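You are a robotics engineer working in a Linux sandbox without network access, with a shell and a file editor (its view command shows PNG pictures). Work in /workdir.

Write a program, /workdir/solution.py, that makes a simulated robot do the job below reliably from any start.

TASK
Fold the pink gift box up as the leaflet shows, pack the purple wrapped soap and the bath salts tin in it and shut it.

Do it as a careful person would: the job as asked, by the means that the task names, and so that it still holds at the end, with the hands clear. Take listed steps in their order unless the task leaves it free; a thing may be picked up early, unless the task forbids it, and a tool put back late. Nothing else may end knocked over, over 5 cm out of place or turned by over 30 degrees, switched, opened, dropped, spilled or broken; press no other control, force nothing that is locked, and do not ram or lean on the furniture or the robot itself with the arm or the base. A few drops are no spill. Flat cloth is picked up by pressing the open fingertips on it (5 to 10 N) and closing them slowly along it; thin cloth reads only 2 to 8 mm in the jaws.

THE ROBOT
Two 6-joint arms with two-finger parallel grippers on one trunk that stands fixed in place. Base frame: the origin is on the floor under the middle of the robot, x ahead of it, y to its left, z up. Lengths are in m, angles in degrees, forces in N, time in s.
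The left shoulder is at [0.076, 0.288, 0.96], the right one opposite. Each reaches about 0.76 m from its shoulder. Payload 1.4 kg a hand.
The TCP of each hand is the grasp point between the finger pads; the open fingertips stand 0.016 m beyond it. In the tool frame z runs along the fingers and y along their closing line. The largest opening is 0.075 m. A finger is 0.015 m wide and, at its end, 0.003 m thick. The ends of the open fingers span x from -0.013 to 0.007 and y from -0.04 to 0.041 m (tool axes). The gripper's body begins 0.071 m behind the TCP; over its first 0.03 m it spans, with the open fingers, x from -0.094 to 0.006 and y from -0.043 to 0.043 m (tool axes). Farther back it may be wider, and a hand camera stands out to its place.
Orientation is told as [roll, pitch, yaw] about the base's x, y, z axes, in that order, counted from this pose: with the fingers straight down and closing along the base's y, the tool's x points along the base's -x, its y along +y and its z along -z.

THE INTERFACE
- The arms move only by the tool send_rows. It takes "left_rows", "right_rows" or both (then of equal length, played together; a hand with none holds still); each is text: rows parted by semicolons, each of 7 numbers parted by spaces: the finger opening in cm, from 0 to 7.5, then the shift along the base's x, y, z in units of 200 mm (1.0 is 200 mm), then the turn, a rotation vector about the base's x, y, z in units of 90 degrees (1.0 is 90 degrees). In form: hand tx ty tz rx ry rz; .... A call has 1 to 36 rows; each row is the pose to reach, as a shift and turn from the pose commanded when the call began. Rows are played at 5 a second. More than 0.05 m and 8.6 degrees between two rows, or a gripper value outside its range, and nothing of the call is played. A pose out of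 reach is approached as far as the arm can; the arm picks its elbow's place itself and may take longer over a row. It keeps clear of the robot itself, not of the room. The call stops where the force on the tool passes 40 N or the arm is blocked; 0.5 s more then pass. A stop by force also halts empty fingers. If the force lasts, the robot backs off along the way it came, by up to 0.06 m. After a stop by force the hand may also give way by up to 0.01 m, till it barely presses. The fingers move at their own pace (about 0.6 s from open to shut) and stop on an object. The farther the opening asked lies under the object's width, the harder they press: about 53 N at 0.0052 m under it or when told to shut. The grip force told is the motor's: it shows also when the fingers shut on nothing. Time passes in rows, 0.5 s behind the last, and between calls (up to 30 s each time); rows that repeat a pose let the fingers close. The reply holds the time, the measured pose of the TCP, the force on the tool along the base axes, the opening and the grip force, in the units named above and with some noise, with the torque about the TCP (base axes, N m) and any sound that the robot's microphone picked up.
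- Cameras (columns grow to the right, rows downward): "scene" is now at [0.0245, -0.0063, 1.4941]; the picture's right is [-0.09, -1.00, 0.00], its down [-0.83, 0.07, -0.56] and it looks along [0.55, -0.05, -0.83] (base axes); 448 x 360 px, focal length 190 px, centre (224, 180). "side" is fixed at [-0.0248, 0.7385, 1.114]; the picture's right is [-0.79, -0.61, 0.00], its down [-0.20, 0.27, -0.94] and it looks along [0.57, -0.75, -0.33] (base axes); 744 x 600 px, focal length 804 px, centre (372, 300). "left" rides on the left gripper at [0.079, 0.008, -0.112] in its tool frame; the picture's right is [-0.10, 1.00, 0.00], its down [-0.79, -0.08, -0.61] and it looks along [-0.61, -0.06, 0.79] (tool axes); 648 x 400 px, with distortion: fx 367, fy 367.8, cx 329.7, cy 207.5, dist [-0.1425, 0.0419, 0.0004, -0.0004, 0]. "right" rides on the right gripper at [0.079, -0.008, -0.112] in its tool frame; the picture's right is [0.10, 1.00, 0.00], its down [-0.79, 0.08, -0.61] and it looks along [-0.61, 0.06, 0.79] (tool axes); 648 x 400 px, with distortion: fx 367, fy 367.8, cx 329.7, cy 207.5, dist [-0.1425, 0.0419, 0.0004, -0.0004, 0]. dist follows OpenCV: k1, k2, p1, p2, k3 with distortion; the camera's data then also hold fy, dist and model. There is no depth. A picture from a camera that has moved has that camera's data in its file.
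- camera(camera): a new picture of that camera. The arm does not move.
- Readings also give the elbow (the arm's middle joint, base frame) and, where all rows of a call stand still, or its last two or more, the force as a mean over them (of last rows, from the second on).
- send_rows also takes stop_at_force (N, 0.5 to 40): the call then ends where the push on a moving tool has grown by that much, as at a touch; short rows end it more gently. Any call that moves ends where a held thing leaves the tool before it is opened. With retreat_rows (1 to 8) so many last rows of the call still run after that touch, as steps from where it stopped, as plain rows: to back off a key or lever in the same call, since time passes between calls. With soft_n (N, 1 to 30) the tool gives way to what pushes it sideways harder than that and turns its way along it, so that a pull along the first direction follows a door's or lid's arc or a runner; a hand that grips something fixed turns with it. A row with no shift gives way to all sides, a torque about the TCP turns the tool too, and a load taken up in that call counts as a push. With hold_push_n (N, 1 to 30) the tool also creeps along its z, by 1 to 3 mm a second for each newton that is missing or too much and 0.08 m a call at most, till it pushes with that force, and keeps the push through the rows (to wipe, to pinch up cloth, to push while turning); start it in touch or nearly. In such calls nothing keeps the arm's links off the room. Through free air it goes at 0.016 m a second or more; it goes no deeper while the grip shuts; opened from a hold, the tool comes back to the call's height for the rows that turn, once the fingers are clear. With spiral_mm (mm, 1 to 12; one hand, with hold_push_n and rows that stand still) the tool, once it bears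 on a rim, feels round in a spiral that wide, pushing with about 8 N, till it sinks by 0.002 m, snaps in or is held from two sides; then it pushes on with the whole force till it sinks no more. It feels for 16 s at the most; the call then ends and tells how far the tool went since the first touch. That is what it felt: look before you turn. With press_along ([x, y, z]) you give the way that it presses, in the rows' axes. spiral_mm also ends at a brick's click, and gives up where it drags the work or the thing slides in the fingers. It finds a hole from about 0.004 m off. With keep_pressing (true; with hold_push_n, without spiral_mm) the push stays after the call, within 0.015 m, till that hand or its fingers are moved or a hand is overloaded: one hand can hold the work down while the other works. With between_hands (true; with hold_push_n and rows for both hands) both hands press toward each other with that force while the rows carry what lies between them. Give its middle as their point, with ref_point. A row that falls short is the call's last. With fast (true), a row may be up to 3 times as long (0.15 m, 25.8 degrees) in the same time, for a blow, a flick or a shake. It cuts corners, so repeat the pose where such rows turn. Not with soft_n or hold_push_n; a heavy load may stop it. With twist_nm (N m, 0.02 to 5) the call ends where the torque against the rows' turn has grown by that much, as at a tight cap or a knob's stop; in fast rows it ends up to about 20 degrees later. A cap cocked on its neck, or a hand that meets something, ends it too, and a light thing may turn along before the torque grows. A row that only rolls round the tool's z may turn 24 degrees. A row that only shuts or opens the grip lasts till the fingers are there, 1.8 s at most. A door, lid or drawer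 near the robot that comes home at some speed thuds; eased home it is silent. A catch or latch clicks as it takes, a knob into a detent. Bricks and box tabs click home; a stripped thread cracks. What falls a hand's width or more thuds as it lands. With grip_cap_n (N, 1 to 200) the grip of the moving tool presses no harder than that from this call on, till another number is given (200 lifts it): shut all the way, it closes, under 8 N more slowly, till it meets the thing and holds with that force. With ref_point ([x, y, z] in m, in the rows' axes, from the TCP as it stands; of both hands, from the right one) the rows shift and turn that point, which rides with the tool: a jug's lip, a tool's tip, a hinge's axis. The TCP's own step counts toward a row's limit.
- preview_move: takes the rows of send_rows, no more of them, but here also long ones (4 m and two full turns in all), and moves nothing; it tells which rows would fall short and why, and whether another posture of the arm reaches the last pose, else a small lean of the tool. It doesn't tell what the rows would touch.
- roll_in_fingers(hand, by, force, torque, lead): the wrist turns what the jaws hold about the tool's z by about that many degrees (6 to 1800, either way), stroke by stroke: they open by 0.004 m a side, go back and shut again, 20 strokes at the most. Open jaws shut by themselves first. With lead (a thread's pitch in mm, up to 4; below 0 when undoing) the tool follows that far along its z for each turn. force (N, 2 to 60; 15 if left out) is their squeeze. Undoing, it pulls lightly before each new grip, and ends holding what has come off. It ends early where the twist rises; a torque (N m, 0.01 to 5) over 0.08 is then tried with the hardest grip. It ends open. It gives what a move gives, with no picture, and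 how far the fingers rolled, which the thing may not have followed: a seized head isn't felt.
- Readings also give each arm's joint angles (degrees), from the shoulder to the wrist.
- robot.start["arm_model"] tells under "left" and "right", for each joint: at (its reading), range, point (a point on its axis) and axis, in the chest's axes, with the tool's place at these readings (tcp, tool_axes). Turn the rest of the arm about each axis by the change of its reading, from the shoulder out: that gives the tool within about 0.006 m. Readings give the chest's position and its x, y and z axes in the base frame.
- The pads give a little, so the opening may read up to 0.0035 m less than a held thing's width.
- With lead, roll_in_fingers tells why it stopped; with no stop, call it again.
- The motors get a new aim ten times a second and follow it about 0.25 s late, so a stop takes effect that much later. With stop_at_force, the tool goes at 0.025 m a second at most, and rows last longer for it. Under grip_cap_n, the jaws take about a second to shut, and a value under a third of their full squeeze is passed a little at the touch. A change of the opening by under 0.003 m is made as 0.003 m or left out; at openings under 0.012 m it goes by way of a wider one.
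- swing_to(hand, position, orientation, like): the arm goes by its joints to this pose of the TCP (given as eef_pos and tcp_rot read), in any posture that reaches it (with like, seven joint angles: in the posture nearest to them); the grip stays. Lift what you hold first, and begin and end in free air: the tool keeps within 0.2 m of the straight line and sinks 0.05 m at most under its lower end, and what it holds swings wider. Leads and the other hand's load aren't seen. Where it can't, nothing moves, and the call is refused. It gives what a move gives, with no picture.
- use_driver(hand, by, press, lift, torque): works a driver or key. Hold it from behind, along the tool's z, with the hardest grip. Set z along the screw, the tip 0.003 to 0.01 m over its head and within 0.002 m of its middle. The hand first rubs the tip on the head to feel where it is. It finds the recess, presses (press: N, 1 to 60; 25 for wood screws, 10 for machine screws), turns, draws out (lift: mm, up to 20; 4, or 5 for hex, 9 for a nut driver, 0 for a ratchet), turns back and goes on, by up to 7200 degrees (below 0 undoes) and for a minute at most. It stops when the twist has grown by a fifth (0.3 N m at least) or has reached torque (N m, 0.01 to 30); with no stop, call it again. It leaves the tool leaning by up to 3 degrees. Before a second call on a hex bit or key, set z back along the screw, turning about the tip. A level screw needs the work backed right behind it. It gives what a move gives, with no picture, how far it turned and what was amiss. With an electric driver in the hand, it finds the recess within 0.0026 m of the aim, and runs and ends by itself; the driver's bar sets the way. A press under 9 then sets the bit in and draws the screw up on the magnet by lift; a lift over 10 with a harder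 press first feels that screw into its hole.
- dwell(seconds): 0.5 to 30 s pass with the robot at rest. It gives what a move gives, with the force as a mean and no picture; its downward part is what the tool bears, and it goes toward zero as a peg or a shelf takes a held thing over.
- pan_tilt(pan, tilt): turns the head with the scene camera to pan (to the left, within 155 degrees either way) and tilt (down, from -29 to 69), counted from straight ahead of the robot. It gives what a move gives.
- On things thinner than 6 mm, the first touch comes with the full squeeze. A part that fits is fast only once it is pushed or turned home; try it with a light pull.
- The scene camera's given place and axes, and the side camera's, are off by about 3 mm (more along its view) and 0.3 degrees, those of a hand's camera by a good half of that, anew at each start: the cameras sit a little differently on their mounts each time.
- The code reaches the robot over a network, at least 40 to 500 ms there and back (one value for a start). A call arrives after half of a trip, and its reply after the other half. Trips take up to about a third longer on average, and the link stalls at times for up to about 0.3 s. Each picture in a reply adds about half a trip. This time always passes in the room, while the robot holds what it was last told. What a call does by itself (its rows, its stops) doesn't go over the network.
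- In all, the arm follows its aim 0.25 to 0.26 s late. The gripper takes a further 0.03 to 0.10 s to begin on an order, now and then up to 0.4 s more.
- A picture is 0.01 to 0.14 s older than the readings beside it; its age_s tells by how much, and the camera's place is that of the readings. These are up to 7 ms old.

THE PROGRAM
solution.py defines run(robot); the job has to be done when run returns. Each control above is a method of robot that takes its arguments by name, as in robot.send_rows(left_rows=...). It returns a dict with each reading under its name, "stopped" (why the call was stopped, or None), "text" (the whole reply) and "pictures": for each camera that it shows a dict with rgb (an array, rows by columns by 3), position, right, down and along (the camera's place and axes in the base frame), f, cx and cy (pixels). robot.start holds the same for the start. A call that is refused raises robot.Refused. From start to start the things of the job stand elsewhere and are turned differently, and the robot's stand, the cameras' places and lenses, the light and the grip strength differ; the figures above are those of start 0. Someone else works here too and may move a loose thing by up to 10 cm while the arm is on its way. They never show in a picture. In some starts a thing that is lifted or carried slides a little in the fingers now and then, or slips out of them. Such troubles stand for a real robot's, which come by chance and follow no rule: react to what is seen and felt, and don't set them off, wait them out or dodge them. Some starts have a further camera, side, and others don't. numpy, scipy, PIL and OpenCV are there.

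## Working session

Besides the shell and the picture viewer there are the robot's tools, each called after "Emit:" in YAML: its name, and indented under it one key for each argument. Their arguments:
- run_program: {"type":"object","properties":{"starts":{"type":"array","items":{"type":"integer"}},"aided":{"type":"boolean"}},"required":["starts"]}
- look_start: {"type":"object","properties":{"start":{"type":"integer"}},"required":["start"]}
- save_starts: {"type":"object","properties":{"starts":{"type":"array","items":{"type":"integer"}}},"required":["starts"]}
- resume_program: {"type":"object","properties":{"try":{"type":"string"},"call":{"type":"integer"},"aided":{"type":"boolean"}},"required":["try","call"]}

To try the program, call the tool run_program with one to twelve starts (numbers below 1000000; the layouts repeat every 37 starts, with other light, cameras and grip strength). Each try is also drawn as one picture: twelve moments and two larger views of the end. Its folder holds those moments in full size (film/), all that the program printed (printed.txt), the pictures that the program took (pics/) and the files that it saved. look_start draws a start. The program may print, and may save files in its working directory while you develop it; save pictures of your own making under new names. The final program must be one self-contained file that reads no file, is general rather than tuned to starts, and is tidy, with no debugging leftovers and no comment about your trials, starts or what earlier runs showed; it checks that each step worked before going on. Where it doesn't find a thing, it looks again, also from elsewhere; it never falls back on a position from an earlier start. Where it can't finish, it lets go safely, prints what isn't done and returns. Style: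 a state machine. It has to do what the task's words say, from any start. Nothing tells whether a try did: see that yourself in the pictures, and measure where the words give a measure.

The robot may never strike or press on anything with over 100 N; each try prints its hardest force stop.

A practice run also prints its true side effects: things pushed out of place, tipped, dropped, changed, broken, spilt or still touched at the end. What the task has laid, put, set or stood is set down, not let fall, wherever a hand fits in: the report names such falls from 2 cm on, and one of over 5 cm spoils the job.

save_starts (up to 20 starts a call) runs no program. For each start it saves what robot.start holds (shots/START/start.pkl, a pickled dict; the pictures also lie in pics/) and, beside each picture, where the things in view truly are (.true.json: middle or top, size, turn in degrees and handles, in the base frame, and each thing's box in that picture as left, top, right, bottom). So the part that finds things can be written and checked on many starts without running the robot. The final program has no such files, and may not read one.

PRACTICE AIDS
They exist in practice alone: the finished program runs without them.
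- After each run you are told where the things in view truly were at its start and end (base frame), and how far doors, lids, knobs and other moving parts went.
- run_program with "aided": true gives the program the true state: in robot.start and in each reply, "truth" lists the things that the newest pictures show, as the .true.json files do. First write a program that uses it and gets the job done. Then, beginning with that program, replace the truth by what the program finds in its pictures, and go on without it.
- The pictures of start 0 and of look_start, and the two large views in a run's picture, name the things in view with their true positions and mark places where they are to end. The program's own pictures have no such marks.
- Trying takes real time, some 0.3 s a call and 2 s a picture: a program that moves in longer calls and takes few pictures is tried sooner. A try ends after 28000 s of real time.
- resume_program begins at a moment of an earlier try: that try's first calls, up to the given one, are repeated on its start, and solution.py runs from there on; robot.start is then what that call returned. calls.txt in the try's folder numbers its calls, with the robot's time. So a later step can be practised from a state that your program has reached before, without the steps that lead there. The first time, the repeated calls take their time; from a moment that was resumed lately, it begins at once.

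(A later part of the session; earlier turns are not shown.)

Emit:
run_program:
  starts: [2,6,16,18,23,25,27,29,30,31,32,35]
  aided: true

```text
start 2: the program ran to its end; ended at 3069 s after 1017 calls; force stops 2, the hardest at 40 N; side effects: none; picture: runs/105_start2/film.png
truly, at the start (base frame, m): pink gift box middle [0.426, 0.262, 0.721], turned -176.0 degrees; purple wrapped soap middle [0.491, -0.143, 0.734], turned -78.0 degrees; pink gift box inside top [0.426, 0.261, 0.723], turned -176.0 degrees; bath salts tin middle [0.406, -0.155, 0.734], turned -82.0 degrees; pink gift box right back ear middle [0.326, 0.159, 0.721], turned to 0.0 degrees (shut 90.0, open 0.0); pink gift box right side middle [0.319, 0.256, 0.721], turned to -0.0 degrees (shut 90.0, open 0.0); pink gift box right lid wing middle [0.342, 0.064, 0.721], turned to 0.0 degrees (shut 90.0, open 0.0); pink gift box back wall middle [0.432, 0.165, 0.721], turned to -0.0 degrees (shut 90.0, open 0.0); pink gift box right front ear middle [0.313, 0.353, 0.721], turned to -0.0 degrees (shut 90.0, open 0.0); pink gift box lid middle [0.438, 0.073, 0.721], turned to 0.0 degrees (shut 90.0, open 0.0); pink gift box front wall middle [0.42, 0.359, 0.721], turned to -0.0 degrees (shut 90.0, open 0.0); pink gift box wall top middle [0.418, 0.388, 0.721], turned to -0.0 degrees (shut 90.0, open 0.0); pink gift box lid flap middle [0.444, -0.014, 0.721], turned to 0.0 degrees (shut 90.0, open 0.0); pink gift box left back ear middle [0.539, 0.173, 0.721], turned to 0.0 degrees (shut 90.0, open 0.0); pink gift box inner wall middle [0.416, 0.417, 0.721], turned to -0.0 degrees (shut 90.0, open 0.0); pink gift box left side middle [0.533, 0.269, 0.721], turned to -0.0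 degrees (shut 90.0, open 0.0)
truly, at the end (base frame, m): pink gift box middle [0.374, 0.135, 0.721], turned 177.0 degrees; purple wrapped soap middle [0.342, 0.13, 0.733], turned -92.0 degrees; pink gift box inside top [0.374, 0.133, 0.723], turned 177.0 degrees; bath salts tin middle [0.409, 0.127, 0.733], turned -81.0 degrees; pink gift box wall top middle [0.377, 0.204, 0.773], turned to 79.8 degrees (shut 90.0, open 0.0); pink gift box right front ear middle [0.325, 0.206, 0.747], turned to 89.6 degrees (shut 90.0, open 0.0); pink gift box front wall middle [0.377, 0.207, 0.747], turned to 89.5 degrees (shut 90.0, open 0.0); pink gift box lid flap middle [0.377, 0.195, 0.756], turned to 88.7 degrees (shut 90.0, open 0.0); pink gift box inner wall middle [0.377, 0.2, 0.749], turned to 99.3 degrees (shut 90.0, open 0.0); pink gift box left front ear middle [0.429, 0.201, 0.747], turned to 89.6 degrees (shut 90.0, open 0.0); pink gift box right lid wing middle [0.298, 0.135, 0.756], turned to 92.4 degrees (shut 90.0, open 0.0); pink gift box right side middle [0.292, 0.139, 0.747], turned to 89.3 degrees (shut 90.0, open 0.0); pink gift box lid middle [0.373, 0.128, 0.775], turned to 90.7 degrees (shut 90.0, open 0.0); pink gift box left lid wing middle [0.45, 0.128, 0.756], turned to 92.1 degrees (shut 90.0, open 0.0); pink gift box left side middle [0.456, 0.131, 0.747], turned to 89.3 degrees (shut 90.0, open 0.0); black soap tray middle [0.45, -0.15, 0.724], turned -82.0 degrees
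truly, parts that move: pink gift box right back ear turns from 90 (shut) to 0 (open) degrees: 0 at the start, -0.9 to 154.8 on the way, 89.4 at the end; pink gift box right side turns from 90 (shut) to 0 (open) degrees: -0 at the start, -0 to 134.7 on the way, 89.3 at the end; pink gift box right lid wing turns from 90 (shut) to 0 (open) degrees: 0 at the start, 0 to 165.4 on the way, 92.4 at the end; pink gift box back wall turns from 90 (shut) to 0 (open) degrees: -0 at the start, -0.9 to 90.5 on the way, 87.4 at the end; pink gift box right front ear turns from 90 (shut) to 0 (open) degrees: -0 at the start, -0.9 to 111.4 on the way, 89.6 at the end; pink gift box lid turns from 90 (shut) to 0 (open) degrees: 0 at the start, -0.3 to 90.9 on the way, 90.7 at the end; pink gift box front wall turns from 90 (shut) to 0 (open) degrees: -0 at the start, -1.1 to 90.5 on the way, 89.5 at the end; pink gift box wall top turns from 90 (shut) to 0 (open) degrees: -0 at the start, -0 to 93.3 on the way, 79.8 at the end
Setback: stopped in row 4 (left hand): the force on the tool passed its limit at 40 N (the readings are from after the stop)
Setback: stopped in row 6 (left hand): the force on the tool passed its limit at 40 N (the readings are from after the stop)
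Setback: the right arm could not be calibrated
Setback: the purple wrapped soap is not to be seen
Setback: the purple wrapped soap is not to be seen
Setback: the purple wrapped soap is not to be seen
Setback: the purple wrapped soap is not to be seen
Setback: the purple wrapped soap is not to be seen
Setback: the purple wrapped soap is not to be seen
Setback: the flap does not go in
Setback: the flap does not go in
Setback: the flap does not go in
The box is folded, packed and shut.

start 6: the program ran to its end; ended at 2098 s after 623 calls; force stops 0; side effects: none; picture: runs/105_start6/film.png
truly, at the start (base frame, m): pink gift box middle [0.35, 0.246, 0.721], turned -150.0 degrees; purple wrapped soap middle [0.438, -0.209, 0.734], turned -82.0 degrees; pink gift box inside top [0.351, 0.245, 0.723], turned -150.0 degrees; bath salts tin middle [0.352, -0.216, 0.734], turned -86.0 degrees; pink gift box back wall middle [0.398, 0.162, 0.721], turned to -0.0 degrees (shut 90.0, open 0.0); pink gift box right back ear middle [0.305, 0.109, 0.721], turned to 0.0 degrees (shut 90.0, open 0.0); pink gift box right side middle [0.257, 0.193, 0.721], turned to -0.0 degrees (shut 90.0, open 0.0); pink gift box lid middle [0.444, 0.082, 0.721], turned to 0.0 degrees (shut 90.0, open 0.0); pink gift box left back ear middle [0.491, 0.215, 0.721], turned to 0.0 degrees (shut 90.0, open 0.0); pink gift box left side middle [0.443, 0.299, 0.721], turned to -0.0 degrees (shut 90.0, open 0.0); pink gift box right lid wing middle [0.362, 0.031, 0.721], turned to 0.0 degrees (shut 90.0, open 0.0); pink gift box front wall middle [0.302, 0.331, 0.721], turned to -0.0 degrees (shut 90.0, open 0.0); pink gift box right front ear middle [0.209, 0.278,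 0.721], turned to -0.0 degrees (shut 90.0, open 0.0); pink gift box wall top middle [0.287, 0.356, 0.721], turned to -0.0 degrees (shut 90.0, open 0.0); pink gift box left lid wing middle [0.529, 0.127, 0.721], turned to 0.0 degrees (shut 90.0, open 0.0); pink gift box left front ear middle [0.394, 0.384, 0.721], turned to -0.0 degrees (shut 90.0, open 0.0)
truly, at the end (base frame, m): pink gift box middle [0.389, 0.106, 0.721], turned 23.0 degrees; purple wrapped soap middle [0.358, 0.099, 0.733], turned -66.0 degrees; pink gift box inside top [0.388, 0.108, 0.723], turned 23.0 degrees; bath salts tin middle [0.413, 0.123, 0.733], turned 17.0 degrees; black soap tray middle [0.395, -0.213, 0.724], turned -86.0 degrees; pink gift box back wall middle [0.36, 0.173, 0.747], turned to 87.4 degrees (shut 90.0, open 0.0); pink gift box right back ear middle [0.411, 0.19, 0.747], turned to 89.6 degrees (shut 90.0, open 0.0); pink gift box left back ear middle [0.313, 0.148, 0.747], turned to 89.5 degrees (shut 90.0, open 0.0); pink gift box lid middle [0.386, 0.113, 0.775], turned to 90.7 degrees (shut 90.0, open 0.0); pink gift box right lid wing middle [0.456, 0.139, 0.756], turned to 97.4 degrees (shut 90.0, open 0.0); pink gift box right side middle [0.464, 0.139, 0.747], turned to 89.2 degrees (shut 90.0, open 0.0); pink gift box left lid wing middle [0.32, 0.08, 0.756], turned to 98.6 degrees (shut 90.0, open 0.0); pink gift box left side middle [0.314, 0.074, 0.747], turned to 89.2 degrees (shut 90.0, open 0.0); pink gift box lid flap middle [0.413, 0.051, 0.756], turned to 88.7 degrees (shut 90.0, open 0.0); pink gift box wall top middle [0.416, 0.043, 0.773], turned to 87.0 degrees (shut 90.0, open 0.0); pink gift box inner wall middle [0.415, 0.047, 0.748], turned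 to 92.2 degrees (shut 90.0, open 0.0)
truly, parts that move: pink gift box back wall turns from 90 (shut) to 0 (open) degrees: -0 at the start, -2.4 to 90.5 on the way, 87.4 at the end; pink gift box right back ear turns from 90 (shut) to 0 (open) degrees: 0 at the start, 0 to 156.2 on the way, 89.6 at the end; pink gift box right side turns from 90 (shut) to 0 (open) degrees: -0 at the start, -0 to 129.9 on the way, 89.2 at the end; pink gift box lid turns from 90 (shut) to 0 (open) degrees: 0 at the start, -0.2 to 90.7 on the way, 90.7 at the end; pink gift box left back ear turns from 90 (shut) to 0 (open) degrees: 0 at the start, -3.8 to 155.6 on the way, 89.5 at the end; pink gift box left side turns from 90 (shut) to 0 (open) degrees: -0 at the start, -0 to 136.4 on the way, 89.2 at the end; pink gift box right lid wing turns from 90 (shut) to 0 (open) degrees: 0 at the start, 0 to 163.3 on the way, 97.4 at the end; pink gift box front wall turns from 90 (shut) to 0 (open) degrees: -0 at the start, -1 to 90.5 on the way, 89.4 at the end
The box is folded, packed and shut.

start 16: the program ran to its end; ended at 2003 s after 597 calls; force stops 0; side effects: none; picture: runs/105_start16/film.png
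truly, at the start (base frame, m): pink gift box middle [0.48, 0.195, 0.721], turned 162.0 degrees; purple wrapped soap middle [0.598, -0.204, 0.734], turned -91.0 degrees; pink gift box inside top [0.479, 0.194, 0.723], turned 162.0 degrees; bath salts tin middle [0.513, -0.197, 0.734], turned -95.0 degrees; pink gift box right side middle [0.378, 0.228, 0.721], turned to -0.0 degrees (shut 90.0, open 0.0); pink gift box right back ear middle [0.348, 0.136, 0.721], turned to 0.0 degrees (shut 90.0, open 0.0); pink gift box back wall middle [0.45, 0.103, 0.721], turned to -0.0 degrees (shut 90.0, open 0.0); pink gift box right front ear middle [0.408, 0.321, 0.721], turned to -0.0 degrees (shut 90.0, open 0.0); pink gift box lid flap middle [0.394, -0.068, 0.721], turned to 0.0 degrees (shut 90.0, open 0.0); pink gift box right lid wing middle [0.329, 0.042, 0.721], turned to 0.0 degrees (shut 90.0, open 0.0); black soap tray middle [0.555, -0.201, 0.724], turned -95.0 degrees; pink gift box front wall middle [0.51, 0.288, 0.721], turned to -0.0 degrees (shut 90.0, open 0.0); pink gift box lid middle [0.421, 0.015, 0.721], turned to -0.0 degrees (shut 90.0, open 0.0); pink gift box wall top middle [0.519, 0.315, 0.721], turned to -0.0 degrees (shut 90.0, open 0.0); pink gift box left side middle [0.582, 0.162, 0.721], turned to -0.0 degrees (shut 90.0, open 0.0); pink gift box inner wall middle [0.528, 0.342, 0.721], turned to 0.0 degrees (shut 90.0, open 0.0)
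truly, at the end (base frame, m): pink gift box middle [0.446, 0.043, 0.721], turned 148.0 degrees; purple wrapped soap middle [0.418, 0.056, 0.733], turned 57.0 degrees; pink gift box inside top [0.445, 0.041, 0.723], turned 148.0 degrees; bath salts tin middle [0.472, 0.019, 0.733], turned 134.0 degrees; pink gift box right front ear middle [0.438, 0.129, 0.747], turned to 89.6 degrees (shut 90.0, open 0.0); pink gift box right side middle [0.377, 0.087, 0.747], turned to 89.6 degrees (shut 90.0, open 0.0); pink gift box right lid wing middle [0.379, 0.08, 0.752], turned to 90.9 degrees (shut 90.0, open 0.0); pink gift box wall top middle [0.482, 0.101, 0.773], turned to 90.2 degrees (shut 90.0, open 0.0); black soap tray middle [0.555, -0.201, 0.724], turned -95.0 degrees; pink gift box front wall middle [0.484, 0.104, 0.747], turned to 89.4 degrees (shut 90.0, open 0.0); pink gift box inner wall middle [0.48, 0.098, 0.747], turned to 89.0 degrees (shut 90.0, open 0.0); pink gift box lid flap middle [0.478, 0.094, 0.749], turned to 86.2 degrees (shut 90.0, open 0.0); pink gift box lid middle [0.442, 0.037, 0.771], turned to 93.5 degrees (shut 90.0, open 0.0)
truly, parts that move: pink gift box right side turns from 90 (shut) to 0 (open) degrees: -0 at the start, -0 to 138 on the way, 89.6 at the end; pink gift box right back ear turns from 90 (shut) to 0 (open) degrees: 0 at the start, -7 to 155.4 on the way, 90 at the end; pink gift box back wall turns from 90 (shut) to 0 (open) degrees: -0 at the start, -0.8 to 90.5 on the way, 87.6 at the end; pink gift box right front ear turns from 90 (shut) to 0 (open) degrees: -0 at the start, -7.1 to 111.4 on the way, 89.6 at the end; pink gift box lid flap turns from 90 (shut) to 0 (open) degrees: 0 at the start, 0 to 117.5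 on the way, 86.2 at the end; pink gift box right lid wing turns from 90 (shut) to 0 (open) degrees: 0 at the start, 0 to 153 on the way, 90.9 at the end; pink gift box front wall turns from 90 (shut) to 0 (open) degrees: -0 at the start, -1 to 90.5 on the way, 89.4 at the end; pink gift box lid turns from 90 (shut) to 0 (open) degrees: -0 at the start, -0.3 to 93.5 on the way, 93.5 at the end
The box is folded, packed and shut.

start 18: the program ran to its end; ended at 2244 s after 627 calls; force stops 0; side effects: none; picture: runs/105_start18/film.png
truly, at the start (base frame, m): pink gift box middle [0.357, 0.158, 0.721], turned -160.0 degrees; purple wrapped soap middle [0.452, -0.259, 0.734], turned -82.0 degrees; pink gift box inside top [0.358, 0.156, 0.723], turned -160.0 degrees; bath salts tin middle [0.367, -0.265, 0.734], turned -86.0 degrees; black soap tray middle [0.409, -0.262, 0.724], turned -86.0 degrees; pink gift box right lid wing middle [0.334, -0.056, 0.721], turned to 0.0 degrees (shut 90.0, open 0.0); pink gift box lid flap middle [0.453, -0.102, 0.721], turned to 0.0 degrees (shut 90.0, open 0.0); pink gift box right side middle [0.257, 0.121, 0.721], turned to 0.0 degrees (shut 90.0, open 0.0); pink gift box right front ear middle [0.223, 0.212, 0.721], turned to -0.0 degrees (shut 90.0, open 0.0); pink gift box front wall middle [0.324, 0.249, 0.721], turned to -0.0 degrees (shut 90.0, open 0.0); pink gift box lid middle [0.423, -0.02, 0.721], turned to 0.0 degrees (shut 90.0, open 0.0); pink gift box right back ear middle [0.291, 0.03, 0.721], turned to 0.0 degrees (shut 90.0, open 0.0); pink gift box back wall middle [0.391, 0.067, 0.721], turned to -0.0 degrees (shut 90.0, open 0.0); pink gift box wall top middle [0.314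, 0.276, 0.721], turned to -0.0 degrees (shut 90.0, open 0.0); pink gift box inner wall middle [0.304, 0.303, 0.721], turned to -0.0 degrees (shut 90.0, open 0.0); pink gift box left side middle [0.458, 0.195, 0.721], turned to -0.0 degrees (shut 90.0, open 0.0)
truly, at the end (base frame, m): pink gift box middle [0.46, 0.104, 0.767], turned 64.0 degrees; purple wrapped soap middle [0.452, -0.259, 0.734], turned -82.0 degrees; pink gift box inside top [0.458, 0.105, 0.767], turned 64.0 degrees; bath salts tin middle [0.367, -0.265, 0.734], turned -86.0 degrees; pink gift box right lid wing middle [0.345, 0.268, 0.729], turned to 0.1 degrees (shut 90.0, open 0.0); pink gift box lid flap middle [0.227, 0.218, 0.739], turned to 0.2 degrees (shut 90.0, open 0.0); black soap tray middle [0.409, -0.262, 0.724], turned -86.0 degrees; pink gift box lid middle [0.305, 0.18, 0.729], turned to 6.4 degrees (shut 90.0, open 0.0); pink gift box right back ear middle [0.422, 0.182, 0.744], turned to 91.6 degrees (shut 90.0, open 0.0); pink gift box right side middle [0.482, 0.185, 0.787], turned to 88.9 degrees (shut 90.0, open 0.0); pink gift box left lid wing middle [0.27, 0.111, 0.748], turned to 89.5 degrees (shut 90.0, open 0.0); pink gift box back wall middle [0.387, 0.14, 0.721], turned to 39.0 degrees (shut 90.0, open 0.0); pink gift box right front ear middle [0.517, 0.135, 0.83], turned to 89.6 degrees (shut 90.0, open 0.0); pink gift box wall top middle [0.479, 0.095, 0.85], turned to 75.1 degrees (shut 90.0, open 0.0); pink gift box left back ear middle [0.375, 0.086, 0.745], turned to 91.9 degrees (shut 90.0, open 0.0); pink gift box inner wall middle [0.49, 0.09, 0.829], turned to 103.9 degrees (shut 90.0, open 0.0)
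truly, parts that move: pink gift box right lid wing turns from 90 (shut) to 0 (open) degrees: 0 at the start, 0 to 0.6 on the way, 0.1 at the end; pink gift box lid flap turns from 90 (shut) to 0 (open) degrees: 0 at the start, 0 to 0.2 on the way, 0.2 at the end; pink gift box right side turns from 90 (shut) to 0 (open) degrees: 0 at the start, 0 to 135.1 on the way, 88.9 at the end; pink gift box right front ear turns from 90 (shut) to 0 (open) degrees: -0 at the start, -1.5 to 111.7 on the way, 89.6 at the end; pink gift box front wall turns from 90 (shut) to 0 (open) degrees: -0 at the start, -0 to 90.5 on the way, 89.6 at the end; pink gift box lid turns from 90 (shut) to 0 (open) degrees: 0 at the start, 0 to 38.4 on the way, 6.4 at the end; pink gift box right back ear turns from 90 (shut) to 0 (open) degrees: 0 at the start, -1.5 to 155.4 on the way, 91.6 at the end; pink gift box back wall turns from 90 (shut) to 0 (open) degrees: -0 at the start, -4.6 to 90.6 on the way, 39 at the end
Not done: fold the right wing and all that follows.

start 23: the program ran to its end; ended at 2983 s after 939 calls; force stops 1, the hardest at 40 N; side effects: none; picture: runs/105_start23/film.png
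truly, at the start (base frame, m): pink gift box middle [0.449, 0.321, 0.721], turned -9.0 degrees; purple wrapped soap middle [0.482, -0.08, 0.734], turned -59.0 degrees; pink gift box inside top [0.45, 0.323, 0.723], turned -9.0 degrees; bath salts tin middle [0.405, -0.119, 0.734], turned -63.0 degrees; pink gift box left side middle [0.343, 0.338, 0.721], turned to -0.0 degrees (shut 90.0, open 0.0); pink gift box left front ear middle [0.328, 0.242, 0.721], turned to -0.0 degrees (shut 90.0, open 0.0); pink gift box left back ear middle [0.359, 0.433, 0.721], turned to 0.0 degrees (shut 90.0, open 0.0); pink gift box front wall middle [0.434, 0.225, 0.721], turned to -0.0 degrees (shut 90.0, open 0.0); pink gift box wall top middle [0.429, 0.196, 0.721], turned to -0.0 degrees (shut 90.0, open 0.0); pink gift box inner wall middle [0.425, 0.168, 0.721], turned to -0.0 degrees (shut 90.0, open 0.0); pink gift box back wall middle [0.464, 0.417, 0.721], turned to -0.0 degrees (shut 90.0, open 0.0); pink gift box left lid wing middle [0.384, 0.526, 0.721], turned to 0.0 degrees (shut 90.0, open 0.0); pink gift box right side middle [0.555, 0.304, 0.721], turned to -0.0 degrees (shut 90.0, open 0.0); pink gift box right front ear middle [0.54, 0.208, 0.721], turned to -0.0 degrees (shut 90.0, open 0.0); pink gift box lid middle [0.479, 0.508, 0.721], turned to 0.0 degrees (shut 90.0, open 0.0); pink gift box right back ear middle [0.57, 0.4, 0.721], turned to 0.0 degrees (shut 90.0, open 0.0)
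truly, at the end (base frame, m): pink gift box middle [0.412, 0.111, 0.721], turned 14.0 degrees; purple wrapped soap middle [0.383, 0.105, 0.733], turned -74.0 degrees; pink gift box inside top [0.411, 0.113, 0.723], turned 14.0 degrees; bath salts tin middle [0.438, 0.125, 0.733], turned 11.0 degrees; pink gift box lid middle [0.391, 0.195, 0.826], turned to 52.9 degrees (shut 90.0, open 0.0); pink gift box lid flap middle [0.4, 0.16, 0.899], turned to 50.4 degrees (shut 90.0, open 0.0); pink gift box left lid wing middle [0.324, 0.159, 0.824], turned to 97.9 degrees (shut 90.0, open 0.0); pink gift box right lid wing middle [0.469, 0.194, 0.824], turned to 94.7 degrees (shut 90.0, open 0.0); pink gift box back wall middle [0.391, 0.196, 0.742], turned to 51.9 degrees (shut 90.0, open 0.0); pink gift box left back ear middle [0.345, 0.165, 0.746], turned to 89.7 degrees (shut 90.0, open 0.0); pink gift box right back ear middle [0.447, 0.19, 0.747], turned to 88.5 degrees (shut 90.0, open 0.0); pink gift box left side middle [0.333, 0.092, 0.747], turned to 91.0 degrees (shut 90.0, open 0.0); pink gift box right side middle [0.491, 0.13, 0.747], turned to 89.8 degrees (shut 90.0, open 0.0); black soap tray middle [0.444, -0.1, 0.724], turned -63.0 degrees; pink gift box wall top middle [0.428, 0.044, 0.773], turned to 79.2 degrees (shut 90.0, open 0.0); pink gift box inner wall middle [0.427, 0.048, 0.749], turned to 99.9 degrees (shut 90.0, open 0.0)
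truly, parts that move: pink gift box left side turns from 90 (shut) to 0 (open) degrees: -0 at the start, -0 to 136.8 on the way, 91 at the end; pink gift box left front ear turns from 90 (shut) to 0 (open) degrees: -0 at the start, -4.6 to 111.6 on the way, 89.6 at the end; pink gift box left back ear turns from 90 (shut) to 0 (open) degrees: 0 at the start, -4.6 to 151.5 on the way, 89.7 at the end; pink gift box front wall turns from 90 (shut) to 0 (open) degrees: -0 at the start, -0 to 90.5 on the way, 89.6 at the end; pink gift box wall top turns from 90 (shut) to 0 (open) degrees: -0 at the start, -0 to 98.3 on the way, 79.2 at the end; pink gift box inner wall turns from 90 (shut) to 0 (open) degrees: -0 at the start, -0 to 108.9 on the way, 99.9 at the end; pink gift box back wall turns from 90 (shut) to 0 (open) degrees: -0 at the start, -1.1 to 90.8 on the way, 51.9 at the end; pink gift box left lid wing turns from 90 (shut) to 0 (open) degrees: 0 at the start, 0 to 164.8 on the way, 97.9 at the end
Setback: stopped in row 10 (left hand): the force on the tool passed its limit at 40 N (the readings are from after the stop)
Setback: the box is not as it was
Setback: the box is not as it was
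Setback: the box is not as it was
Setback: the flap does not go in
Setback: the flap does not go in
Not done: shut the lid and all that follows.

start 25: the program ran to its end; ended at 2716 s after 859 calls; force stops 1, the hardest at 40 N; side effects: none; picture: runs/105_start25/film.png
truly, at the start (base frame, m): pink gift box middle [0.482, 0.136, 0.721], turned 141.0 degrees; purple wrapped soap middle [0.539, -0.239, 0.734], turned -79.0 degrees; pink gift box inside top [0.481, 0.135, 0.723], turned 141.0 degrees; bath salts tin middle [0.454, -0.25, 0.734], turned -83.0 degrees; pink gift box right back ear middle [0.338, 0.128, 0.721], turned to 0.0 degrees (shut 90.0, open 0.0); pink gift box right lid wing middle [0.286, 0.048, 0.721], turned to 0.0 degrees (shut 90.0, open 0.0); pink gift box back wall middle [0.42, 0.061, 0.721], turned to -0.0 degrees (shut 90.0, open 0.0); pink gift box right side middle [0.399, 0.204, 0.721], turned to -0.0 degrees (shut 90.0, open 0.0); pink gift box lid middle [0.362, -0.011, 0.721], turned to -0.0 degrees (shut 90.0, open 0.0); pink gift box lid flap middle [0.307, -0.079, 0.721], turned to 0.0 degrees (shut 90.0, open 0.0); pink gift box right front ear middle [0.46, 0.279, 0.721], turned to -0.0 degrees (shut 90.0, open 0.0); pink gift box left back ear middle [0.504, -0.006, 0.721], turned to 0.0 degrees (shut 90.0, open 0.0); pink gift box left lid wing middle [0.435, -0.074, 0.721], turned to 0.0 degrees (shut 90.0, open 0.0); pink gift box front wall middle [0.543, 0.212, 0.721], turned to -0.0 degrees (shut 90.0, open 0.0); pink gift box left side middle [0.565, 0.069, 0.721], turned to -0.0 degrees (shut 90.0, open 0.0); pink gift box wall top middle [0.561, 0.234, 0.721], turned to -0.0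 degrees (shut 90.0, open 0.0)
truly, at the end (base frame, m): pink gift box middle [0.439, 0.007, 0.721], turned 152.0 degrees; purple wrapped soap middle [0.411, 0.018, 0.733], turned 61.0 degrees; pink gift box inside top [0.438, 0.006, 0.723], turned 152.0 degrees; bath salts tin middle [0.454, -0.25, 0.734], turned -83.0 degrees; pink gift box lid flap middle [0.34, -0.177, 0.858], turned to 64.2 degrees (shut 90.0, open 0.0); pink gift box left lid wing middle [0.434, -0.163, 0.813], turned to 92.5 degrees (shut 90.0, open 0.0); pink gift box lid middle [0.362, -0.136, 0.796], turned to -0.2 degrees (shut 90.0, open 0.0); black soap tray middle [0.497, -0.245, 0.724], turned -83.0 degrees; pink gift box right lid wing middle [0.301, -0.093, 0.813], turned to 99.0 degrees (shut 90.0, open 0.0); pink gift box right front ear middle [0.424, 0.093, 0.748], turned to 89.6 degrees (shut 90.0, open 0.0); pink gift box back wall middle [0.396, -0.073, 0.738], turned to 39.4 degrees (shut 90.0, open 0.0); pink gift box left back ear middle [0.453, -0.078, 0.747], turned to 89.5 degrees (shut 90.0, open 0.0); pink gift box right side middle [0.366, 0.046, 0.747], turned to 89.0 degrees (shut 90.0, open 0.0); pink gift box wall top middle [0.471, 0.068, 0.773], turned to 85.9 degrees (shut 90.0, open 0.0); pink gift box front wall middle [0.472, 0.071, 0.747], turned to 89.4 degrees (shut 90.0, open 0.0); pink gift box inner wall middle [0.469, 0.065, 0.748], turned to 93.2 degrees (shut 90.0, open 0.0)
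truly, parts that move: pink gift box right back ear turns from 90 (shut) to 0 (open) degrees: 0 at the start, -2.5 to 155.1 on the way, 89.5 at the end; pink gift box right lid wing turns from 90 (shut) to 0 (open) degrees: 0 at the start, 0 to 164.8 on the way, 99 at the end; pink gift box back wall turns from 90 (shut) to 0 (open) degrees: -0 at the start, -0.9 to 89.5 on the way, 39.4 at the end; pink gift box right side turns from 90 (shut) to 0 (open) degrees: -0 at the start, -0 to 135.7 on the way, 89 at the end; pink gift box lid turns from 90 (shut) to 0 (open) degrees: -0 at the start, -0.2 to 0.3 on the way, -0.2 at the end; pink gift box lid flap turns from 90 (shut) to 0 (open) degrees: 0 at the start, 0 to 109.2 on the way, 64.2 at the end; pink gift box right front ear turns from 90 (shut) to 0 (open) degrees: -0 at the start, -2.6 to 110.9 on the way, 89.6 at the end; pink gift box left back ear turns from 90 (shut) to 0 (open) degrees: 0 at the start, -5.4 to 155.9 on the way, 89.5 at the end
Setback: stopped in row 10 (left hand): the force on the tool passed its limit at 40 N (the readings are from after the stop)
Setback: the purple wrapped soap is not where it was
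Setback: the purple wrapped soap is not to be seen
Setback: the purple wrapped soap is not to be seen
Setback: the purple wrapped soap is not to be seen
Setback: the purple wrapped soap is not to be seen
Setback: the purple wrapped soap is not where it was
Setback: the purple wrapped soap is not to be seen
Setback: the purple wrapped soap is not to be seen
Setback: the purple wrapped soap is not to be seen
Setback: the purple wrapped soap is not to be seen
Not done: pack the purple wrapped soap and all that follows.

start 27: the program ran to its end; ended at 1864 s after 587 calls; force stops 0; side effects: none; picture: runs/105_start27/film.png
truly, at the start (base frame, m): pink gift box middle [0.494, 0.259, 0.721], turned 162.0 degrees; purple wrapped soap middle [0.598, -0.115, 0.734], turned -96.0 degrees; pink gift box inside top [0.493, 0.258, 0.723], turned 162.0 degrees; bath salts tin middle [0.513, -0.099, 0.734], turned -100.0 degrees; pink gift box right back ear middle [0.361, 0.201, 0.721], turned to 0.0 degrees (shut 90.0, open 0.0); pink gift box right side middle [0.392, 0.293, 0.721], turned to -0.0 degrees (shut 90.0, open 0.0); pink gift box right lid wing middle [0.341, 0.107, 0.721], turned to 0.0 degrees (shut 90.0, open 0.0); pink gift box back wall middle [0.463, 0.167, 0.721], turned to -0.0 degrees (shut 90.0, open 0.0); pink gift box right front ear middle [0.423, 0.385, 0.721], turned to -0.0 degrees (shut 90.0, open 0.0); pink gift box lid middle [0.434, 0.08, 0.721], turned to -0.0 degrees (shut 90.0, open 0.0); pink gift box front wall middle [0.524, 0.351, 0.721], turned to -0.0 degrees (shut 90.0, open 0.0); pink gift box wall top middle [0.533, 0.379, 0.721], turned to -0.0 degrees (shut 90.0, open 0.0); pink gift box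 left back ear middle [0.564, 0.134, 0.721], turned to 0.0 degrees (shut 90.0, open 0.0); pink gift box left side middle [0.595, 0.225, 0.721], turned to -0.0 degrees (shut 90.0, open 0.0); pink gift box lid flap middle [0.406, -0.003, 0.721], turned to 0.0 degrees (shut 90.0, open 0.0); pink gift box inner wall middle [0.542, 0.406, 0.721], turned to -0.0 degrees (shut 90.0, open 0.0)
truly, at the end (base frame, m): pink gift box middle [0.441, 0.191, 0.721], turned 168.0 degrees; purple wrapped soap middle [0.409, 0.194, 0.733], turned 77.0 degrees; pink gift box inside top [0.441, 0.189, 0.723], turned 168.0 degrees; bath salts tin middle [0.461, 0.181, 0.733], turned -114.0 degrees; pink gift box right front ear middle [0.405, 0.269, 0.747], turned to 89.6 degrees (shut 90.0, open 0.0); pink gift box wall top middle [0.456, 0.257, 0.773], turned to 81.2 degrees (shut 90.0, open 0.0); pink gift box right side middle [0.362, 0.208, 0.747], turned to 89.7 degrees (shut 90.0, open 0.0); pink gift box right lid wing middle [0.367, 0.203, 0.754], turned to 95.9 degrees (shut 90.0, open 0.0); pink gift box front wall middle [0.457, 0.261, 0.747], turned to 89.5 degrees (shut 90.0, open 0.0); pink gift box lid flap middle [0.454, 0.249, 0.754], turned to 88.0 degrees (shut 90.0, open 0.0); pink gift box inner wall middle [0.455, 0.254, 0.748], turned to 97.9 degrees (shut 90.0, open 0.0); pink gift box lid middle [0.44, 0.184, 0.774], turned to 91.6 degrees (shut 90.0, open 0.0); pink gift box left front ear middle [0.507, 0.246, 0.747], turned to 89.6 degrees (shut 90.0, open 0.0); pink gift box right back ear middle [0.375, 0.135, 0.747], turned to 89.4 degrees (shut 90.0, open 0.0); pink gift box left lid wing middle [0.516, 0.17, 0.754], turned to 87.8 degrees (shut 90.0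, open 0.0); pink gift box back wall middle [0.426, 0.12, 0.747], turned to 87.5 degrees (shut 90.0, open 0.0)
truly, parts that move: pink gift box right back ear turns from 90 (shut) to 0 (open) degrees: 0 at the start, 0 to 155.9 on the way, 89.4 at the end; pink gift box right side turns from 90 (shut) to 0 (open) degrees: -0 at the start, -0 to 132.4 on the way, 89.7 at the end; pink gift box right lid wing turns from 90 (shut) to 0 (open) degrees: 0 at the start, 0 to 161 on the way, 95.9 at the end; pink gift box back wall turns from 90 (shut) to 0 (open) degrees: -0 at the start, -0.8 to 90.5 on the way, 87.5 at the end; pink gift box right front ear turns from 90 (shut) to 0 (open) degrees: -0 at the start, -0 to 112.3 on the way, 89.6 at the end; pink gift box lid turns from 90 (shut) to 0 (open) degrees: -0 at the start, -0.6 to 91.6 on the way, 91.6 at the end; pink gift box front wall turns from 90 (shut) to 0 (open) degrees: -0 at the start, -1.6 to 90.5 on the way, 89.5 at the end; pink gift box wall top turns from 90 (shut) to 0 (open) degrees: -0 at the start, -0.2 to 94.8 on the way, 81.2 at the end
The box is folded, packed and shut.

start 29: the program ran to its end; ended at 2033 s after 619 calls; force stops 0; side effects: none; picture: runs/105_start29/film.png
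truly, at the start (base frame, m): pink gift box middle [0.398, 0.248, 0.721], turned -160.0 degrees; purple wrapped soap middle [0.485, -0.19, 0.734], turned -81.0 degrees; pink gift box inside top [0.398, 0.246, 0.723], turned -160.0 degrees; bath salts tin middle [0.399, -0.198, 0.734], turned -85.0 degrees; pink gift box right side middle [0.297, 0.212, 0.721], turned to -0.0 degrees (shut 90.0, open 0.0); pink gift box right front ear middle [0.264, 0.303, 0.721], turned to -0.0 degrees (shut 90.0, open 0.0); pink gift box right lid wing middle [0.372, 0.034, 0.721], turned to 0.0 degrees (shut 90.0, open 0.0); pink gift box front wall middle [0.365, 0.339, 0.721], turned to -0.0 degrees (shut 90.0, open 0.0); pink gift box right back ear middle [0.33, 0.121, 0.721], turned to 0.0 degrees (shut 90.0, open 0.0); pink gift box wall top middle [0.355, 0.367, 0.721], turned to -0.0 degrees (shut 90.0, open 0.0); pink gift box back wall middle [0.431, 0.156, 0.721], turned to -0.0 degrees (shut 90.0, open 0.0); pink gift box inner wall middle [0.345, 0.393, 0.721], turned to 0.0 degrees (shut 90.0, open 0.0); pink gift box lid flap middle [0.491, -0.012, 0.721], turned to 0.0 degrees (shut 90.0, open 0.0); black soap tray middle [0.442, -0.194, 0.724], turned -85.0 degrees; pink gift box lid middle [0.462, 0.07, 0.721], turned to 0.0 degrees (shut 90.0, open 0.0); pink gift box left side middle [0.499, 0.284, 0.721], turned to -0.0 degrees (shut 90.0, open 0.0)
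truly, at the end (base frame, m): pink gift box middle [0.379, 0.094, 0.721], turned 165.0 degrees; purple wrapped soap middle [0.348, 0.101, 0.733], turned -106.0 degrees; pink gift box inside top [0.379, 0.093, 0.723], turned 165.0 degrees; bath salts tin middle [0.411, 0.082, 0.733], turned 120.0 degrees; pink gift box right front ear middle [0.347, 0.174, 0.747], turned to 89.6 degrees (shut 90.0, open 0.0); pink gift box wall top middle [0.397, 0.16, 0.773], turned to 79.5 degrees (shut 90.0, open 0.0); pink gift box front wall middle [0.398, 0.163, 0.747], turned to 89.5 degrees (shut 90.0, open 0.0); pink gift box lid flap middle [0.395, 0.152, 0.754], turned to 88.3 degrees (shut 90.0, open 0.0); pink gift box inner wall middle [0.396, 0.157, 0.749], turned to 99.6 degrees (shut 90.0, open 0.0); black soap tray middle [0.442, -0.194, 0.724], turned -85.0 degrees; pink gift box right side middle [0.3, 0.116, 0.747], turned to 89.3 degrees (shut 90.0, open 0.0); pink gift box right lid wing middle [0.306, 0.111, 0.755], turned to 95.7 degrees (shut 90.0, open 0.0); pink gift box left front ear middle [0.448, 0.146, 0.747], turned to 89.6 degrees (shut 90.0, open 0.0); pink gift box lid middle [0.377, 0.087, 0.774], turned to 91.3 degrees (shut 90.0, open 0.0); pink gift box left lid wing middle [0.45, 0.071, 0.755], turned to 99.0 degrees (shut 90.0, open 0.0); pink gift box right back ear middle [0.31, 0.043, 0.747], turned to 91.0 degrees (shut 90.0, open 0.0)
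truly, parts that move: pink gift box right side turns from 90 (shut) to 0 (open) degrees: -0 at the start, -0 to 127.5 on the way, 89.3 at the end; pink gift box right front ear turns from 90 (shut) to 0 (open) degrees: -0 at the start, -0 to 111.9 on the way, 89.6 at the end; pink gift box right lid wing turns from 90 (shut) to 0 (open) degrees: 0 at the start, 0 to 160.2 on the way, 95.7 at the end; pink gift box front wall turns from 90 (shut) to 0 (open) degrees: -0 at the start, -2.8 to 90.5 on the way, 89.5 at the end; pink gift box right back ear turns from 90 (shut) to 0 (open) degrees: 0 at the start, -0.3 to 155.1 on the way, 91 at the end; pink gift box wall top turns from 90 (shut) to 0 (open) degrees: -0 at the start, -1.1 to 93.4 on the way, 79.5 at the end; pink gift box back wall turns from 90 (shut) to 0 (open) degrees: -0 at the start, -0.7 to 90.5 on the way, 87.6 at the end; pink gift box inner wall turns from 90 (shut) to 0 (open) degrees: 0 at the start, -0.8 to 107.3 on the way, 99.6 at the end
The box is folded, packed and shut.

start 30: the program ran to its end; ended at 1947 s after 581 calls; force stops 0; side effects: none; picture: runs/105_start30/film.png
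truly, at the start (base frame, m): pink gift box middle [0.452, 0.229, 0.721], turned -163.0 degrees; purple wrapped soap middle [0.533, -0.178, 0.734], turned -107.0 degrees; pink gift box inside top [0.453, 0.228, 0.723], turned -163.0 degrees; bath salts tin middle [0.452, -0.148, 0.734], turned -111.0 degrees; pink gift box right back ear middle [0.378, 0.106, 0.721], turned to 0.0 degrees (shut 90.0, open 0.0); pink gift box right side middle [0.35, 0.198, 0.721], turned to 0.0 degrees (shut 90.0, open 0.0); pink gift box right lid wing middle [0.417, 0.017, 0.721], turned to 0.0 degrees (shut 90.0, open 0.0); pink gift box right front ear middle [0.321, 0.291, 0.721], turned to -0.0 degrees (shut 90.0, open 0.0); pink gift box back wall middle [0.481, 0.136, 0.721], turned to -0.0 degrees (shut 90.0, open 0.0); pink gift box lid middle [0.508, 0.048, 0.721], turned to 0.0 degrees (shut 90.0, open 0.0); pink gift box front wall middle [0.424, 0.322, 0.721], turned to -0.0 degrees (shut 90.0, open 0.0); pink gift box wall top middle [0.415, 0.35, 0.721], turned to -0.0 degrees (shut 90.0, open 0.0); pink gift box inner wall middle [0.407, 0.377, 0.721], turned to -0.0 degrees (shut 90.0, open 0.0); pink gift box lid flap middle [0.533, -0.035, 0.721], turned to 0.0 degrees (shut 90.0, open 0.0); pink gift box left back ear middle [0.583, 0.168, 0.721], turned to 0.0 degrees (shut 90.0, open 0.0); pink gift box left side middle [0.555, 0.261, 0.721], turned to -0.0 degrees (shut 90.0, open 0.0)
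truly, at the end (base frame, m): pink gift box middle [0.383, 0.119, 0.721], turned 165.0 degrees; purple wrapped soap middle [0.353, 0.125, 0.733], turned -106.0 degrees; pink gift box inside top [0.383, 0.117, 0.723], turned 165.0 degrees; bath salts tin middle [0.411, 0.105, 0.733], turned 55.0 degrees; pink gift box right front ear middle [0.351, 0.198, 0.747], turned to 89.6 degrees (shut 90.0, open 0.0); pink gift box wall top middle [0.401, 0.185, 0.772], turned to 90.9 degrees (shut 90.0, open 0.0); pink gift box front wall middle [0.402, 0.188, 0.747], turned to 89.4 degrees (shut 90.0, open 0.0); pink gift box inner wall middle [0.4, 0.181, 0.747], turned to 88.3 degrees (shut 90.0, open 0.0); pink gift box lid flap middle [0.399, 0.177, 0.747], turned to 85.6 degrees (shut 90.0, open 0.0); pink gift box right side middle [0.305, 0.14, 0.747], turned to 90.3 degrees (shut 90.0, open 0.0); pink gift box right lid wing middle [0.311, 0.133, 0.751], turned to 98.9 degrees (shut 90.0, open 0.0); pink gift box left front ear middle [0.452, 0.171, 0.747], turned to 89.6 degrees (shut 90.0, open 0.0); pink gift box lid middle [0.382, 0.112, 0.77], turned to 94.1 degrees (shut 90.0, open 0.0); black soap tray middle [0.492, -0.163, 0.724], turned -111.0 degrees; pink gift box right back ear middle [0.314, 0.066, 0.747], turned to 89.5 degrees (shut 90.0, open 0.0); pink gift box left lid wing middle [0.455, 0.094, 0.751], turned to 93.5 degrees (shut 90.0, open 0.0)
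truly, parts that move: pink gift box right back ear turns from 90 (shut) to 0 (open) degrees: 0 at the start, -5.6 to 155.4 on the way, 89.5 at the end; pink gift box right side turns from 90 (shut) to 0 (open) degrees: 0 at the start, 0 to 137.3 on the way, 90.3 at the end; pink gift box right lid wing turns from 90 (shut) to 0 (open) degrees: 0 at the start, 0 to 166.4 on the way, 98.9 at the end; pink gift box right front ear turns from 90 (shut) to 0 (open) degrees: -0 at the start, -5.6 to 110.7 on the way, 89.6 at the end; pink gift box back wall turns from 90 (shut) to 0 (open) degrees: -0 at the start, -0.6 to 90.5 on the way, 87.7 at the end; pink gift box lid turns from 90 (shut) to 0 (open) degrees: 0 at the start, -0.4 to 94.1 on the way, 94.1 at the end; pink gift box front wall turns from 90 (shut) to 0 (open) degrees: -0 at the start, -0.2 to 90.5 on the way, 89.4 at the end; pink gift box wall top turns from 90 (shut) to 0 (open) degrees: -0 at the start, -0 to 96.9 on the way, 90.9 at the end
The box is folded, packed and shut.

start 31: the program ran to its end; ended at 1980 s after 571 calls; force stops 0; side effects: none; picture: runs/105_start31/film.png
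truly, at the start (base frame, m): pink gift box middle [0.372, 0.163, 0.721], turned 6.0 degrees; purple wrapped soap middle [0.45, -0.214, 0.734], turned -92.0 degrees; pink gift box inside top [0.372, 0.165, 0.723], turned 6.0 degrees; bath salts tin middle [0.365, -0.205, 0.734], turned -96.0 degrees; pink gift box lid flap middle [0.346, 0.439, 0.721], turned to 0.0 degrees (shut 90.0, open 0.0); black soap tray middle [0.408, -0.209, 0.724], turned -96.0 degrees; pink gift box left lid wing middle [0.258, 0.346, 0.721], turned to 0.0 degrees (shut 90.0, open 0.0); pink gift box lid middle [0.354, 0.352, 0.721], turned to 0.0 degrees (shut 90.0, open 0.0); pink gift box right lid wing middle [0.449, 0.364, 0.721], turned to 0.0 degrees (shut 90.0, open 0.0); pink gift box left back ear middle [0.256, 0.25, 0.721], turned to 0.0 degrees (shut 90.0, open 0.0); pink gift box back wall middle [0.363, 0.26, 0.721], turned to -0.0 degrees (shut 90.0, open 0.0); pink gift box inner wall middle [0.387, 0.01, 0.721], turned to -0.0 degrees (shut 90.0, open 0.0); pink gift box wall top middle [0.384, 0.038, 0.721], turned to -0.0 degrees (shut 90.0, open 0.0); pink gift box left front ear middle [0.275, 0.056, 0.721], turned to -0.0 degrees (shut 90.0, open 0.0); pink gift box front wall middle [0.381, 0.067, 0.721], turned to -0.0 degrees (shut 90.0, open 0.0); pink gift box right back ear middle [0.469, 0.27, 0.721], turned to 0.0 degrees (shut 90.0, open 0.0)
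truly, at the end (base frame, m): pink gift box middle [0.401, 0.123, 0.721], turned 31.0 degrees; purple wrapped soap middle [0.373, 0.108, 0.733], turned -59.0 degrees; pink gift box inside top [0.4, 0.125, 0.723], turned 31.0 degrees; bath salts tin middle [0.419, 0.139, 0.733], turned -5.0 degrees; pink gift box right back ear middle [0.411, 0.209, 0.747], turned to 89.7 degrees (shut 90.0, open 0.0); pink gift box back wall middle [0.364, 0.186, 0.747], turned to 87.7 degrees (shut 90.0, open 0.0); black soap tray middle [0.407, -0.21, 0.724], turned -96.0 degrees; pink gift box left back ear middle [0.32, 0.155, 0.747], turned to 89.6 degrees (shut 90.0, open 0.0); pink gift box lid middle [0.397, 0.129, 0.77], turned to 94.8 degrees (shut 90.0, open 0.0); pink gift box right lid wing middle [0.463, 0.166, 0.75], turned to 96.9 degrees (shut 90.0, open 0.0); pink gift box right side middle [0.471, 0.165, 0.747], turned to 89.6 degrees (shut 90.0, open 0.0); pink gift box left lid wing middle [0.333, 0.088, 0.75], turned to 93.6 degrees (shut 90.0, open 0.0); pink gift box left side middle [0.331, 0.081, 0.747], turned to 89.8 degrees (shut 90.0, open 0.0); pink gift box wall top middle [0.436, 0.064, 0.773], turned to 89.0 degrees (shut 90.0, open 0.0); pink gift box lid flap middle [0.432, 0.072, 0.746], turned to 84.9 degrees (shut 90.0, open 0.0); pink gift box right front ear middle [0.481, 0.091, 0.747], turned to 89.6 degrees (shut 90.0, open 0.0)
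truly, parts that move: pink gift box lid flap turns from 90 (shut) to 0 (open) degrees: 0 at the start, 0 to 105.7 on the way, 84.9 at the end; pink gift box left lid wing turns from 90 (shut) to 0 (open) degrees: 0 at the start, 0 to 159.3 on the way, 93.6 at the end; pink gift box lid turns from 90 (shut) to 0 (open) degrees: 0 at the start, -0.6 to 94.8 on the way, 94.8 at the end; pink gift box right lid wing turns from 90 (shut) to 0 (open) degrees: 0 at the start, 0 to 163.2 on the way, 96.9 at the end; pink gift box left back ear turns from 90 (shut) to 0 (open) degrees: 0 at the start, -3.9 to 155.6 on the way, 89.6 at the end; pink gift box back wall turns from 90 (shut) to 0 (open) degrees: -0 at the start, -0.6 to 91 on the way, 87.7 at the end; pink gift box inner wall turns from 90 (shut) to 0 (open) degrees: -0 at the start, -0 to 108.7 on the way, 90.2 at the end; pink gift box wall top turns from 90 (shut) to 0 (open) degrees: -0 at the start, -0 to 98 on the way, 89 at the end
The box is folded, packed and shut.

start 32: the program ran to its end; ended at 1930 s after 590 calls; force stops 0; side effects: none; picture: runs/105_start32/film.png
truly, at the start (base frame, m): pink gift box middle [0.381, 0.14, 0.721], turned 161.0 degrees; purple wrapped soap middle [0.489, -0.243, 0.734], turned -81.0 degrees; pink gift box inside top [0.38, 0.138, 0.723], turned 161.0 degrees; bath salts tin middle [0.404, -0.251, 0.734], turned -85.0 degrees; pink gift box right back ear middle [0.248, 0.082, 0.721], turned to 0.0 degrees (shut 90.0, open 0.0); pink gift box right side middle [0.279, 0.174, 0.721], turned to -0.0 degrees (shut 90.0, open 0.0); pink gift box right lid wing middle [0.228, -0.012, 0.721], turned to 0.0 degrees (shut 90.0, open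 0.0); pink gift box back wall middle [0.349, 0.047, 0.721], turned to -0.0 degrees (shut 90.0, open 0.0); pink gift box lid middle [0.32, -0.04, 0.721], turned to -0.0 degrees (shut 90.0, open 0.0); pink gift box right front ear middle [0.311, 0.266, 0.721], turned to -0.0 degrees (shut 90.0, open 0.0); pink gift box lid flap middle [0.292, -0.122, 0.721], turned to 0.0 degrees (shut 90.0, open 0.0); pink gift box left back ear middle [0.451, 0.013, 0.721], turned to 0.0 degrees (shut 90.0, open 0.0); pink gift box front wall middle [0.412, 0.232, 0.721], turned to -0.0 degrees (shut 90.0, open 0.0); pink gift box left lid wing middle [0.41, -0.074, 0.721], turned to 0.0 degrees (shut 90.0, open 0.0); pink gift box left side middle [0.482, 0.105, 0.721], turned to -0.0 degrees (shut 90.0, open 0.0); pink gift box wall top middle [0.421, 0.259, 0.721], turned to -0.0 degrees (shut 90.0, open 0.0)
truly, at the end (base frame, m): pink gift box middle [0.396, 0.039, 0.721], turned 160.0 degrees; purple wrapped soap middle [0.369, 0.048, 0.733], turned -110.0 degrees; pink gift box inside top [0.396, 0.038, 0.723], turned 160.0 degrees; bath salts tin middle [0.432, 0.022, 0.733], turned -105.0 degrees; black soap tray middle [0.447, -0.247, 0.724], turned -85.0 degrees; pink gift box right front ear middle [0.37, 0.121, 0.747], turned to 89.6 degrees (shut 90.0, open 0.0); pink gift box wall top middle [0.42, 0.104, 0.772], turned to 92.2 degrees (shut 90.0, open 0.0); pink gift box front wall middle [0.421, 0.107, 0.747], turned to 89.4 degrees (shut 90.0, open 0.0); pink gift box inner wall middle [0.418, 0.1, 0.747], turned to 87.0 degrees (shut 90.0, open 0.0); pink gift box lid flap middle [0.417, 0.096, 0.746], turned to 85.2 degrees (shut 90.0, open 0.0); pink gift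 box right side middle [0.32, 0.067, 0.747], turned to 89.7 degrees (shut 90.0, open 0.0); pink gift box right lid wing middle [0.323, 0.061, 0.75], turned to 91.8 degrees (shut 90.0, open 0.0); pink gift box left front ear middle [0.469, 0.086, 0.747], turned to 89.6 degrees (shut 90.0, open 0.0); pink gift box lid middle [0.394, 0.033, 0.77], turned to 94.6 degrees (shut 90.0, open 0.0); pink gift box left back ear middle [0.423, -0.043, 0.747], turned to 90.2 degrees (shut 90.0, open 0.0); pink gift box back wall middle [0.372, -0.029, 0.747], turned to 87.7 degrees (shut 90.0, open 0.0)
truly, parts that move: pink gift box right back ear turns from 90 (shut) to 0 (open) degrees: 0 at the start, -5.7 to 155.7 on the way, 90.2 at the end; pink gift box right side turns from 90 (shut) to 0 (open) degrees: -0 at the start, -0 to 137.3 on the way, 89.7 at the end; pink gift box right lid wing turns from 90 (shut) to 0 (open) degrees: 0 at the start, 0 to 154.6 on the way, 91.8 at the end; pink gift box back wall turns from 90 (shut) to 0 (open) degrees: -0 at the start, -0.9 to 90.5 on the way, 87.7 at the end; pink gift box lid turns from 90 (shut) to 0 (open) degrees: -0 at the start, -0.3 to 94.6 on the way, 94.6 at the end; pink gift box right front ear turns from 90 (shut) to 0 (open) degrees: -0 at the start, -5.7 to 111.1 on the way, 89.6 at the end; pink gift box lid flap turns from 90 (shut) to 0 (open) degrees: 0 at the start, 0 to 122.8 on the way, 85.2 at the end; pink gift box left back ear turns from 90 (shut) to 0 (open) degrees: 0 at the start, -1.1 to 155.4 on the way, 90.2 at the end
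The box is folded, packed and shut.

start 35: the program ran to its end; ended at 2271 s after 705 calls; force stops 0; side effects: none; picture: runs/105_start35/film.png
truly, at the start (base frame, m): pink gift box middle [0.553, 0.113, 0.721], turned 153.0 degrees; purple wrapped soap middle [0.608, -0.302, 0.734], turned -89.0 degrees; pink gift box inside top [0.552, 0.112, 0.723], turned 153.0 degrees; bath salts tin middle [0.522, -0.297, 0.734], turned -93.0 degrees; pink gift box right front ear middle [0.502, 0.248, 0.721], turned to -0.0 degrees (shut 90.0, open 0.0); pink gift box right side middle [0.458, 0.161, 0.721], turned to -0.0 degrees (shut 90.0, open 0.0); pink gift box inner wall middle [0.623, 0.251, 0.721], turned to -0.0 degrees (shut 90.0, open 0.0); black soap tray middle [0.565, -0.3, 0.724], turned -93.0 degrees; pink gift box wall top middle [0.61, 0.226, 0.721], turned to -0.0 degrees (shut 90.0, open 0.0); pink gift box front wall middle [0.597, 0.2, 0.721], turned to -0.0 degrees (shut 90.0, open 0.0)
truly, at the end (base frame, m): pink gift box middle [0.476, -0.062, 0.721], turned 148.0 degrees; purple wrapped soap middle [0.449, -0.049, 0.733], turned 62.0 degrees; bath salts tin middle [0.502, -0.084, 0.733], turned -165.0 degrees; black soap tray middle [0.565, -0.299, 0.724], turned -93.0 degrees; pink gift box back wall middle [0.438, -0.124, 0.747], turned to 87.7 degrees (shut 90.0, open 0.0); pink gift box left back ear middle [0.486, -0.147, 0.747], turned to 90.8 degrees (shut 90.0, open 0.0); pink gift box right back ear middle [0.395, -0.092, 0.747], turned to 89.8 degrees (shut 90.0, open 0.0); pink gift box lid middle [0.473, -0.068, 0.771], turned to 93.4 degrees (shut 90.0, open 0.0); pink gift box left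 lid wing middle [0.537, -0.104, 0.752], turned to 97.9 degrees (shut 90.0, open 0.0); pink gift box left side middle [0.546, -0.105, 0.747], turned to 89.6 degrees (shut 90.0, open 0.0); pink gift box right lid wing middle [0.409, -0.025, 0.752], turned to 90.5 degrees (shut 90.0, open 0.0)
truly, parts that move: pink gift box right front ear turns from 90 (shut) to 0 (open) degrees: -0 at the start, -0.2 to 110.4 on the way, 89.6 at the end; pink gift box right side turns from 90 (shut) to 0 (open) degrees: -0 at the start, -0 to 134.2 on the way, 89.6 at the end; pink gift box inner wall turns from 90 (shut) to 0 (open) degrees: -0 at the start, -1.1 to 108.7 on the way, 96.1 at the end; pink gift box wall top turns from 90 (shut) to 0 (open) degrees: -0 at the start, -1 to 96.9 on the way, 83 at the end; pink gift box front wall turns from 90 (shut) to 0 (open) degrees: -0 at the start, -1 to 90.5 on the way, 89.5 at the end; pink gift box right back ear turns from 90 (shut) to 0 (open) degrees: 0 at the start, -0.2 to 156.1 on the way, 89.8 at the end; pink gift box lid flap turns from 90 (shut) to 0 (open) degrees: 0 at the start, 0 to 108 on the way, 86.4 at the end; pink gift box right lid wing turns from 90 (shut) to 0 (open) degrees: 0 at the start, 0 to 151.5 on the way, 90.5 at the end
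Setback: the box is not as it was
The box is folded, packed and shut.
```

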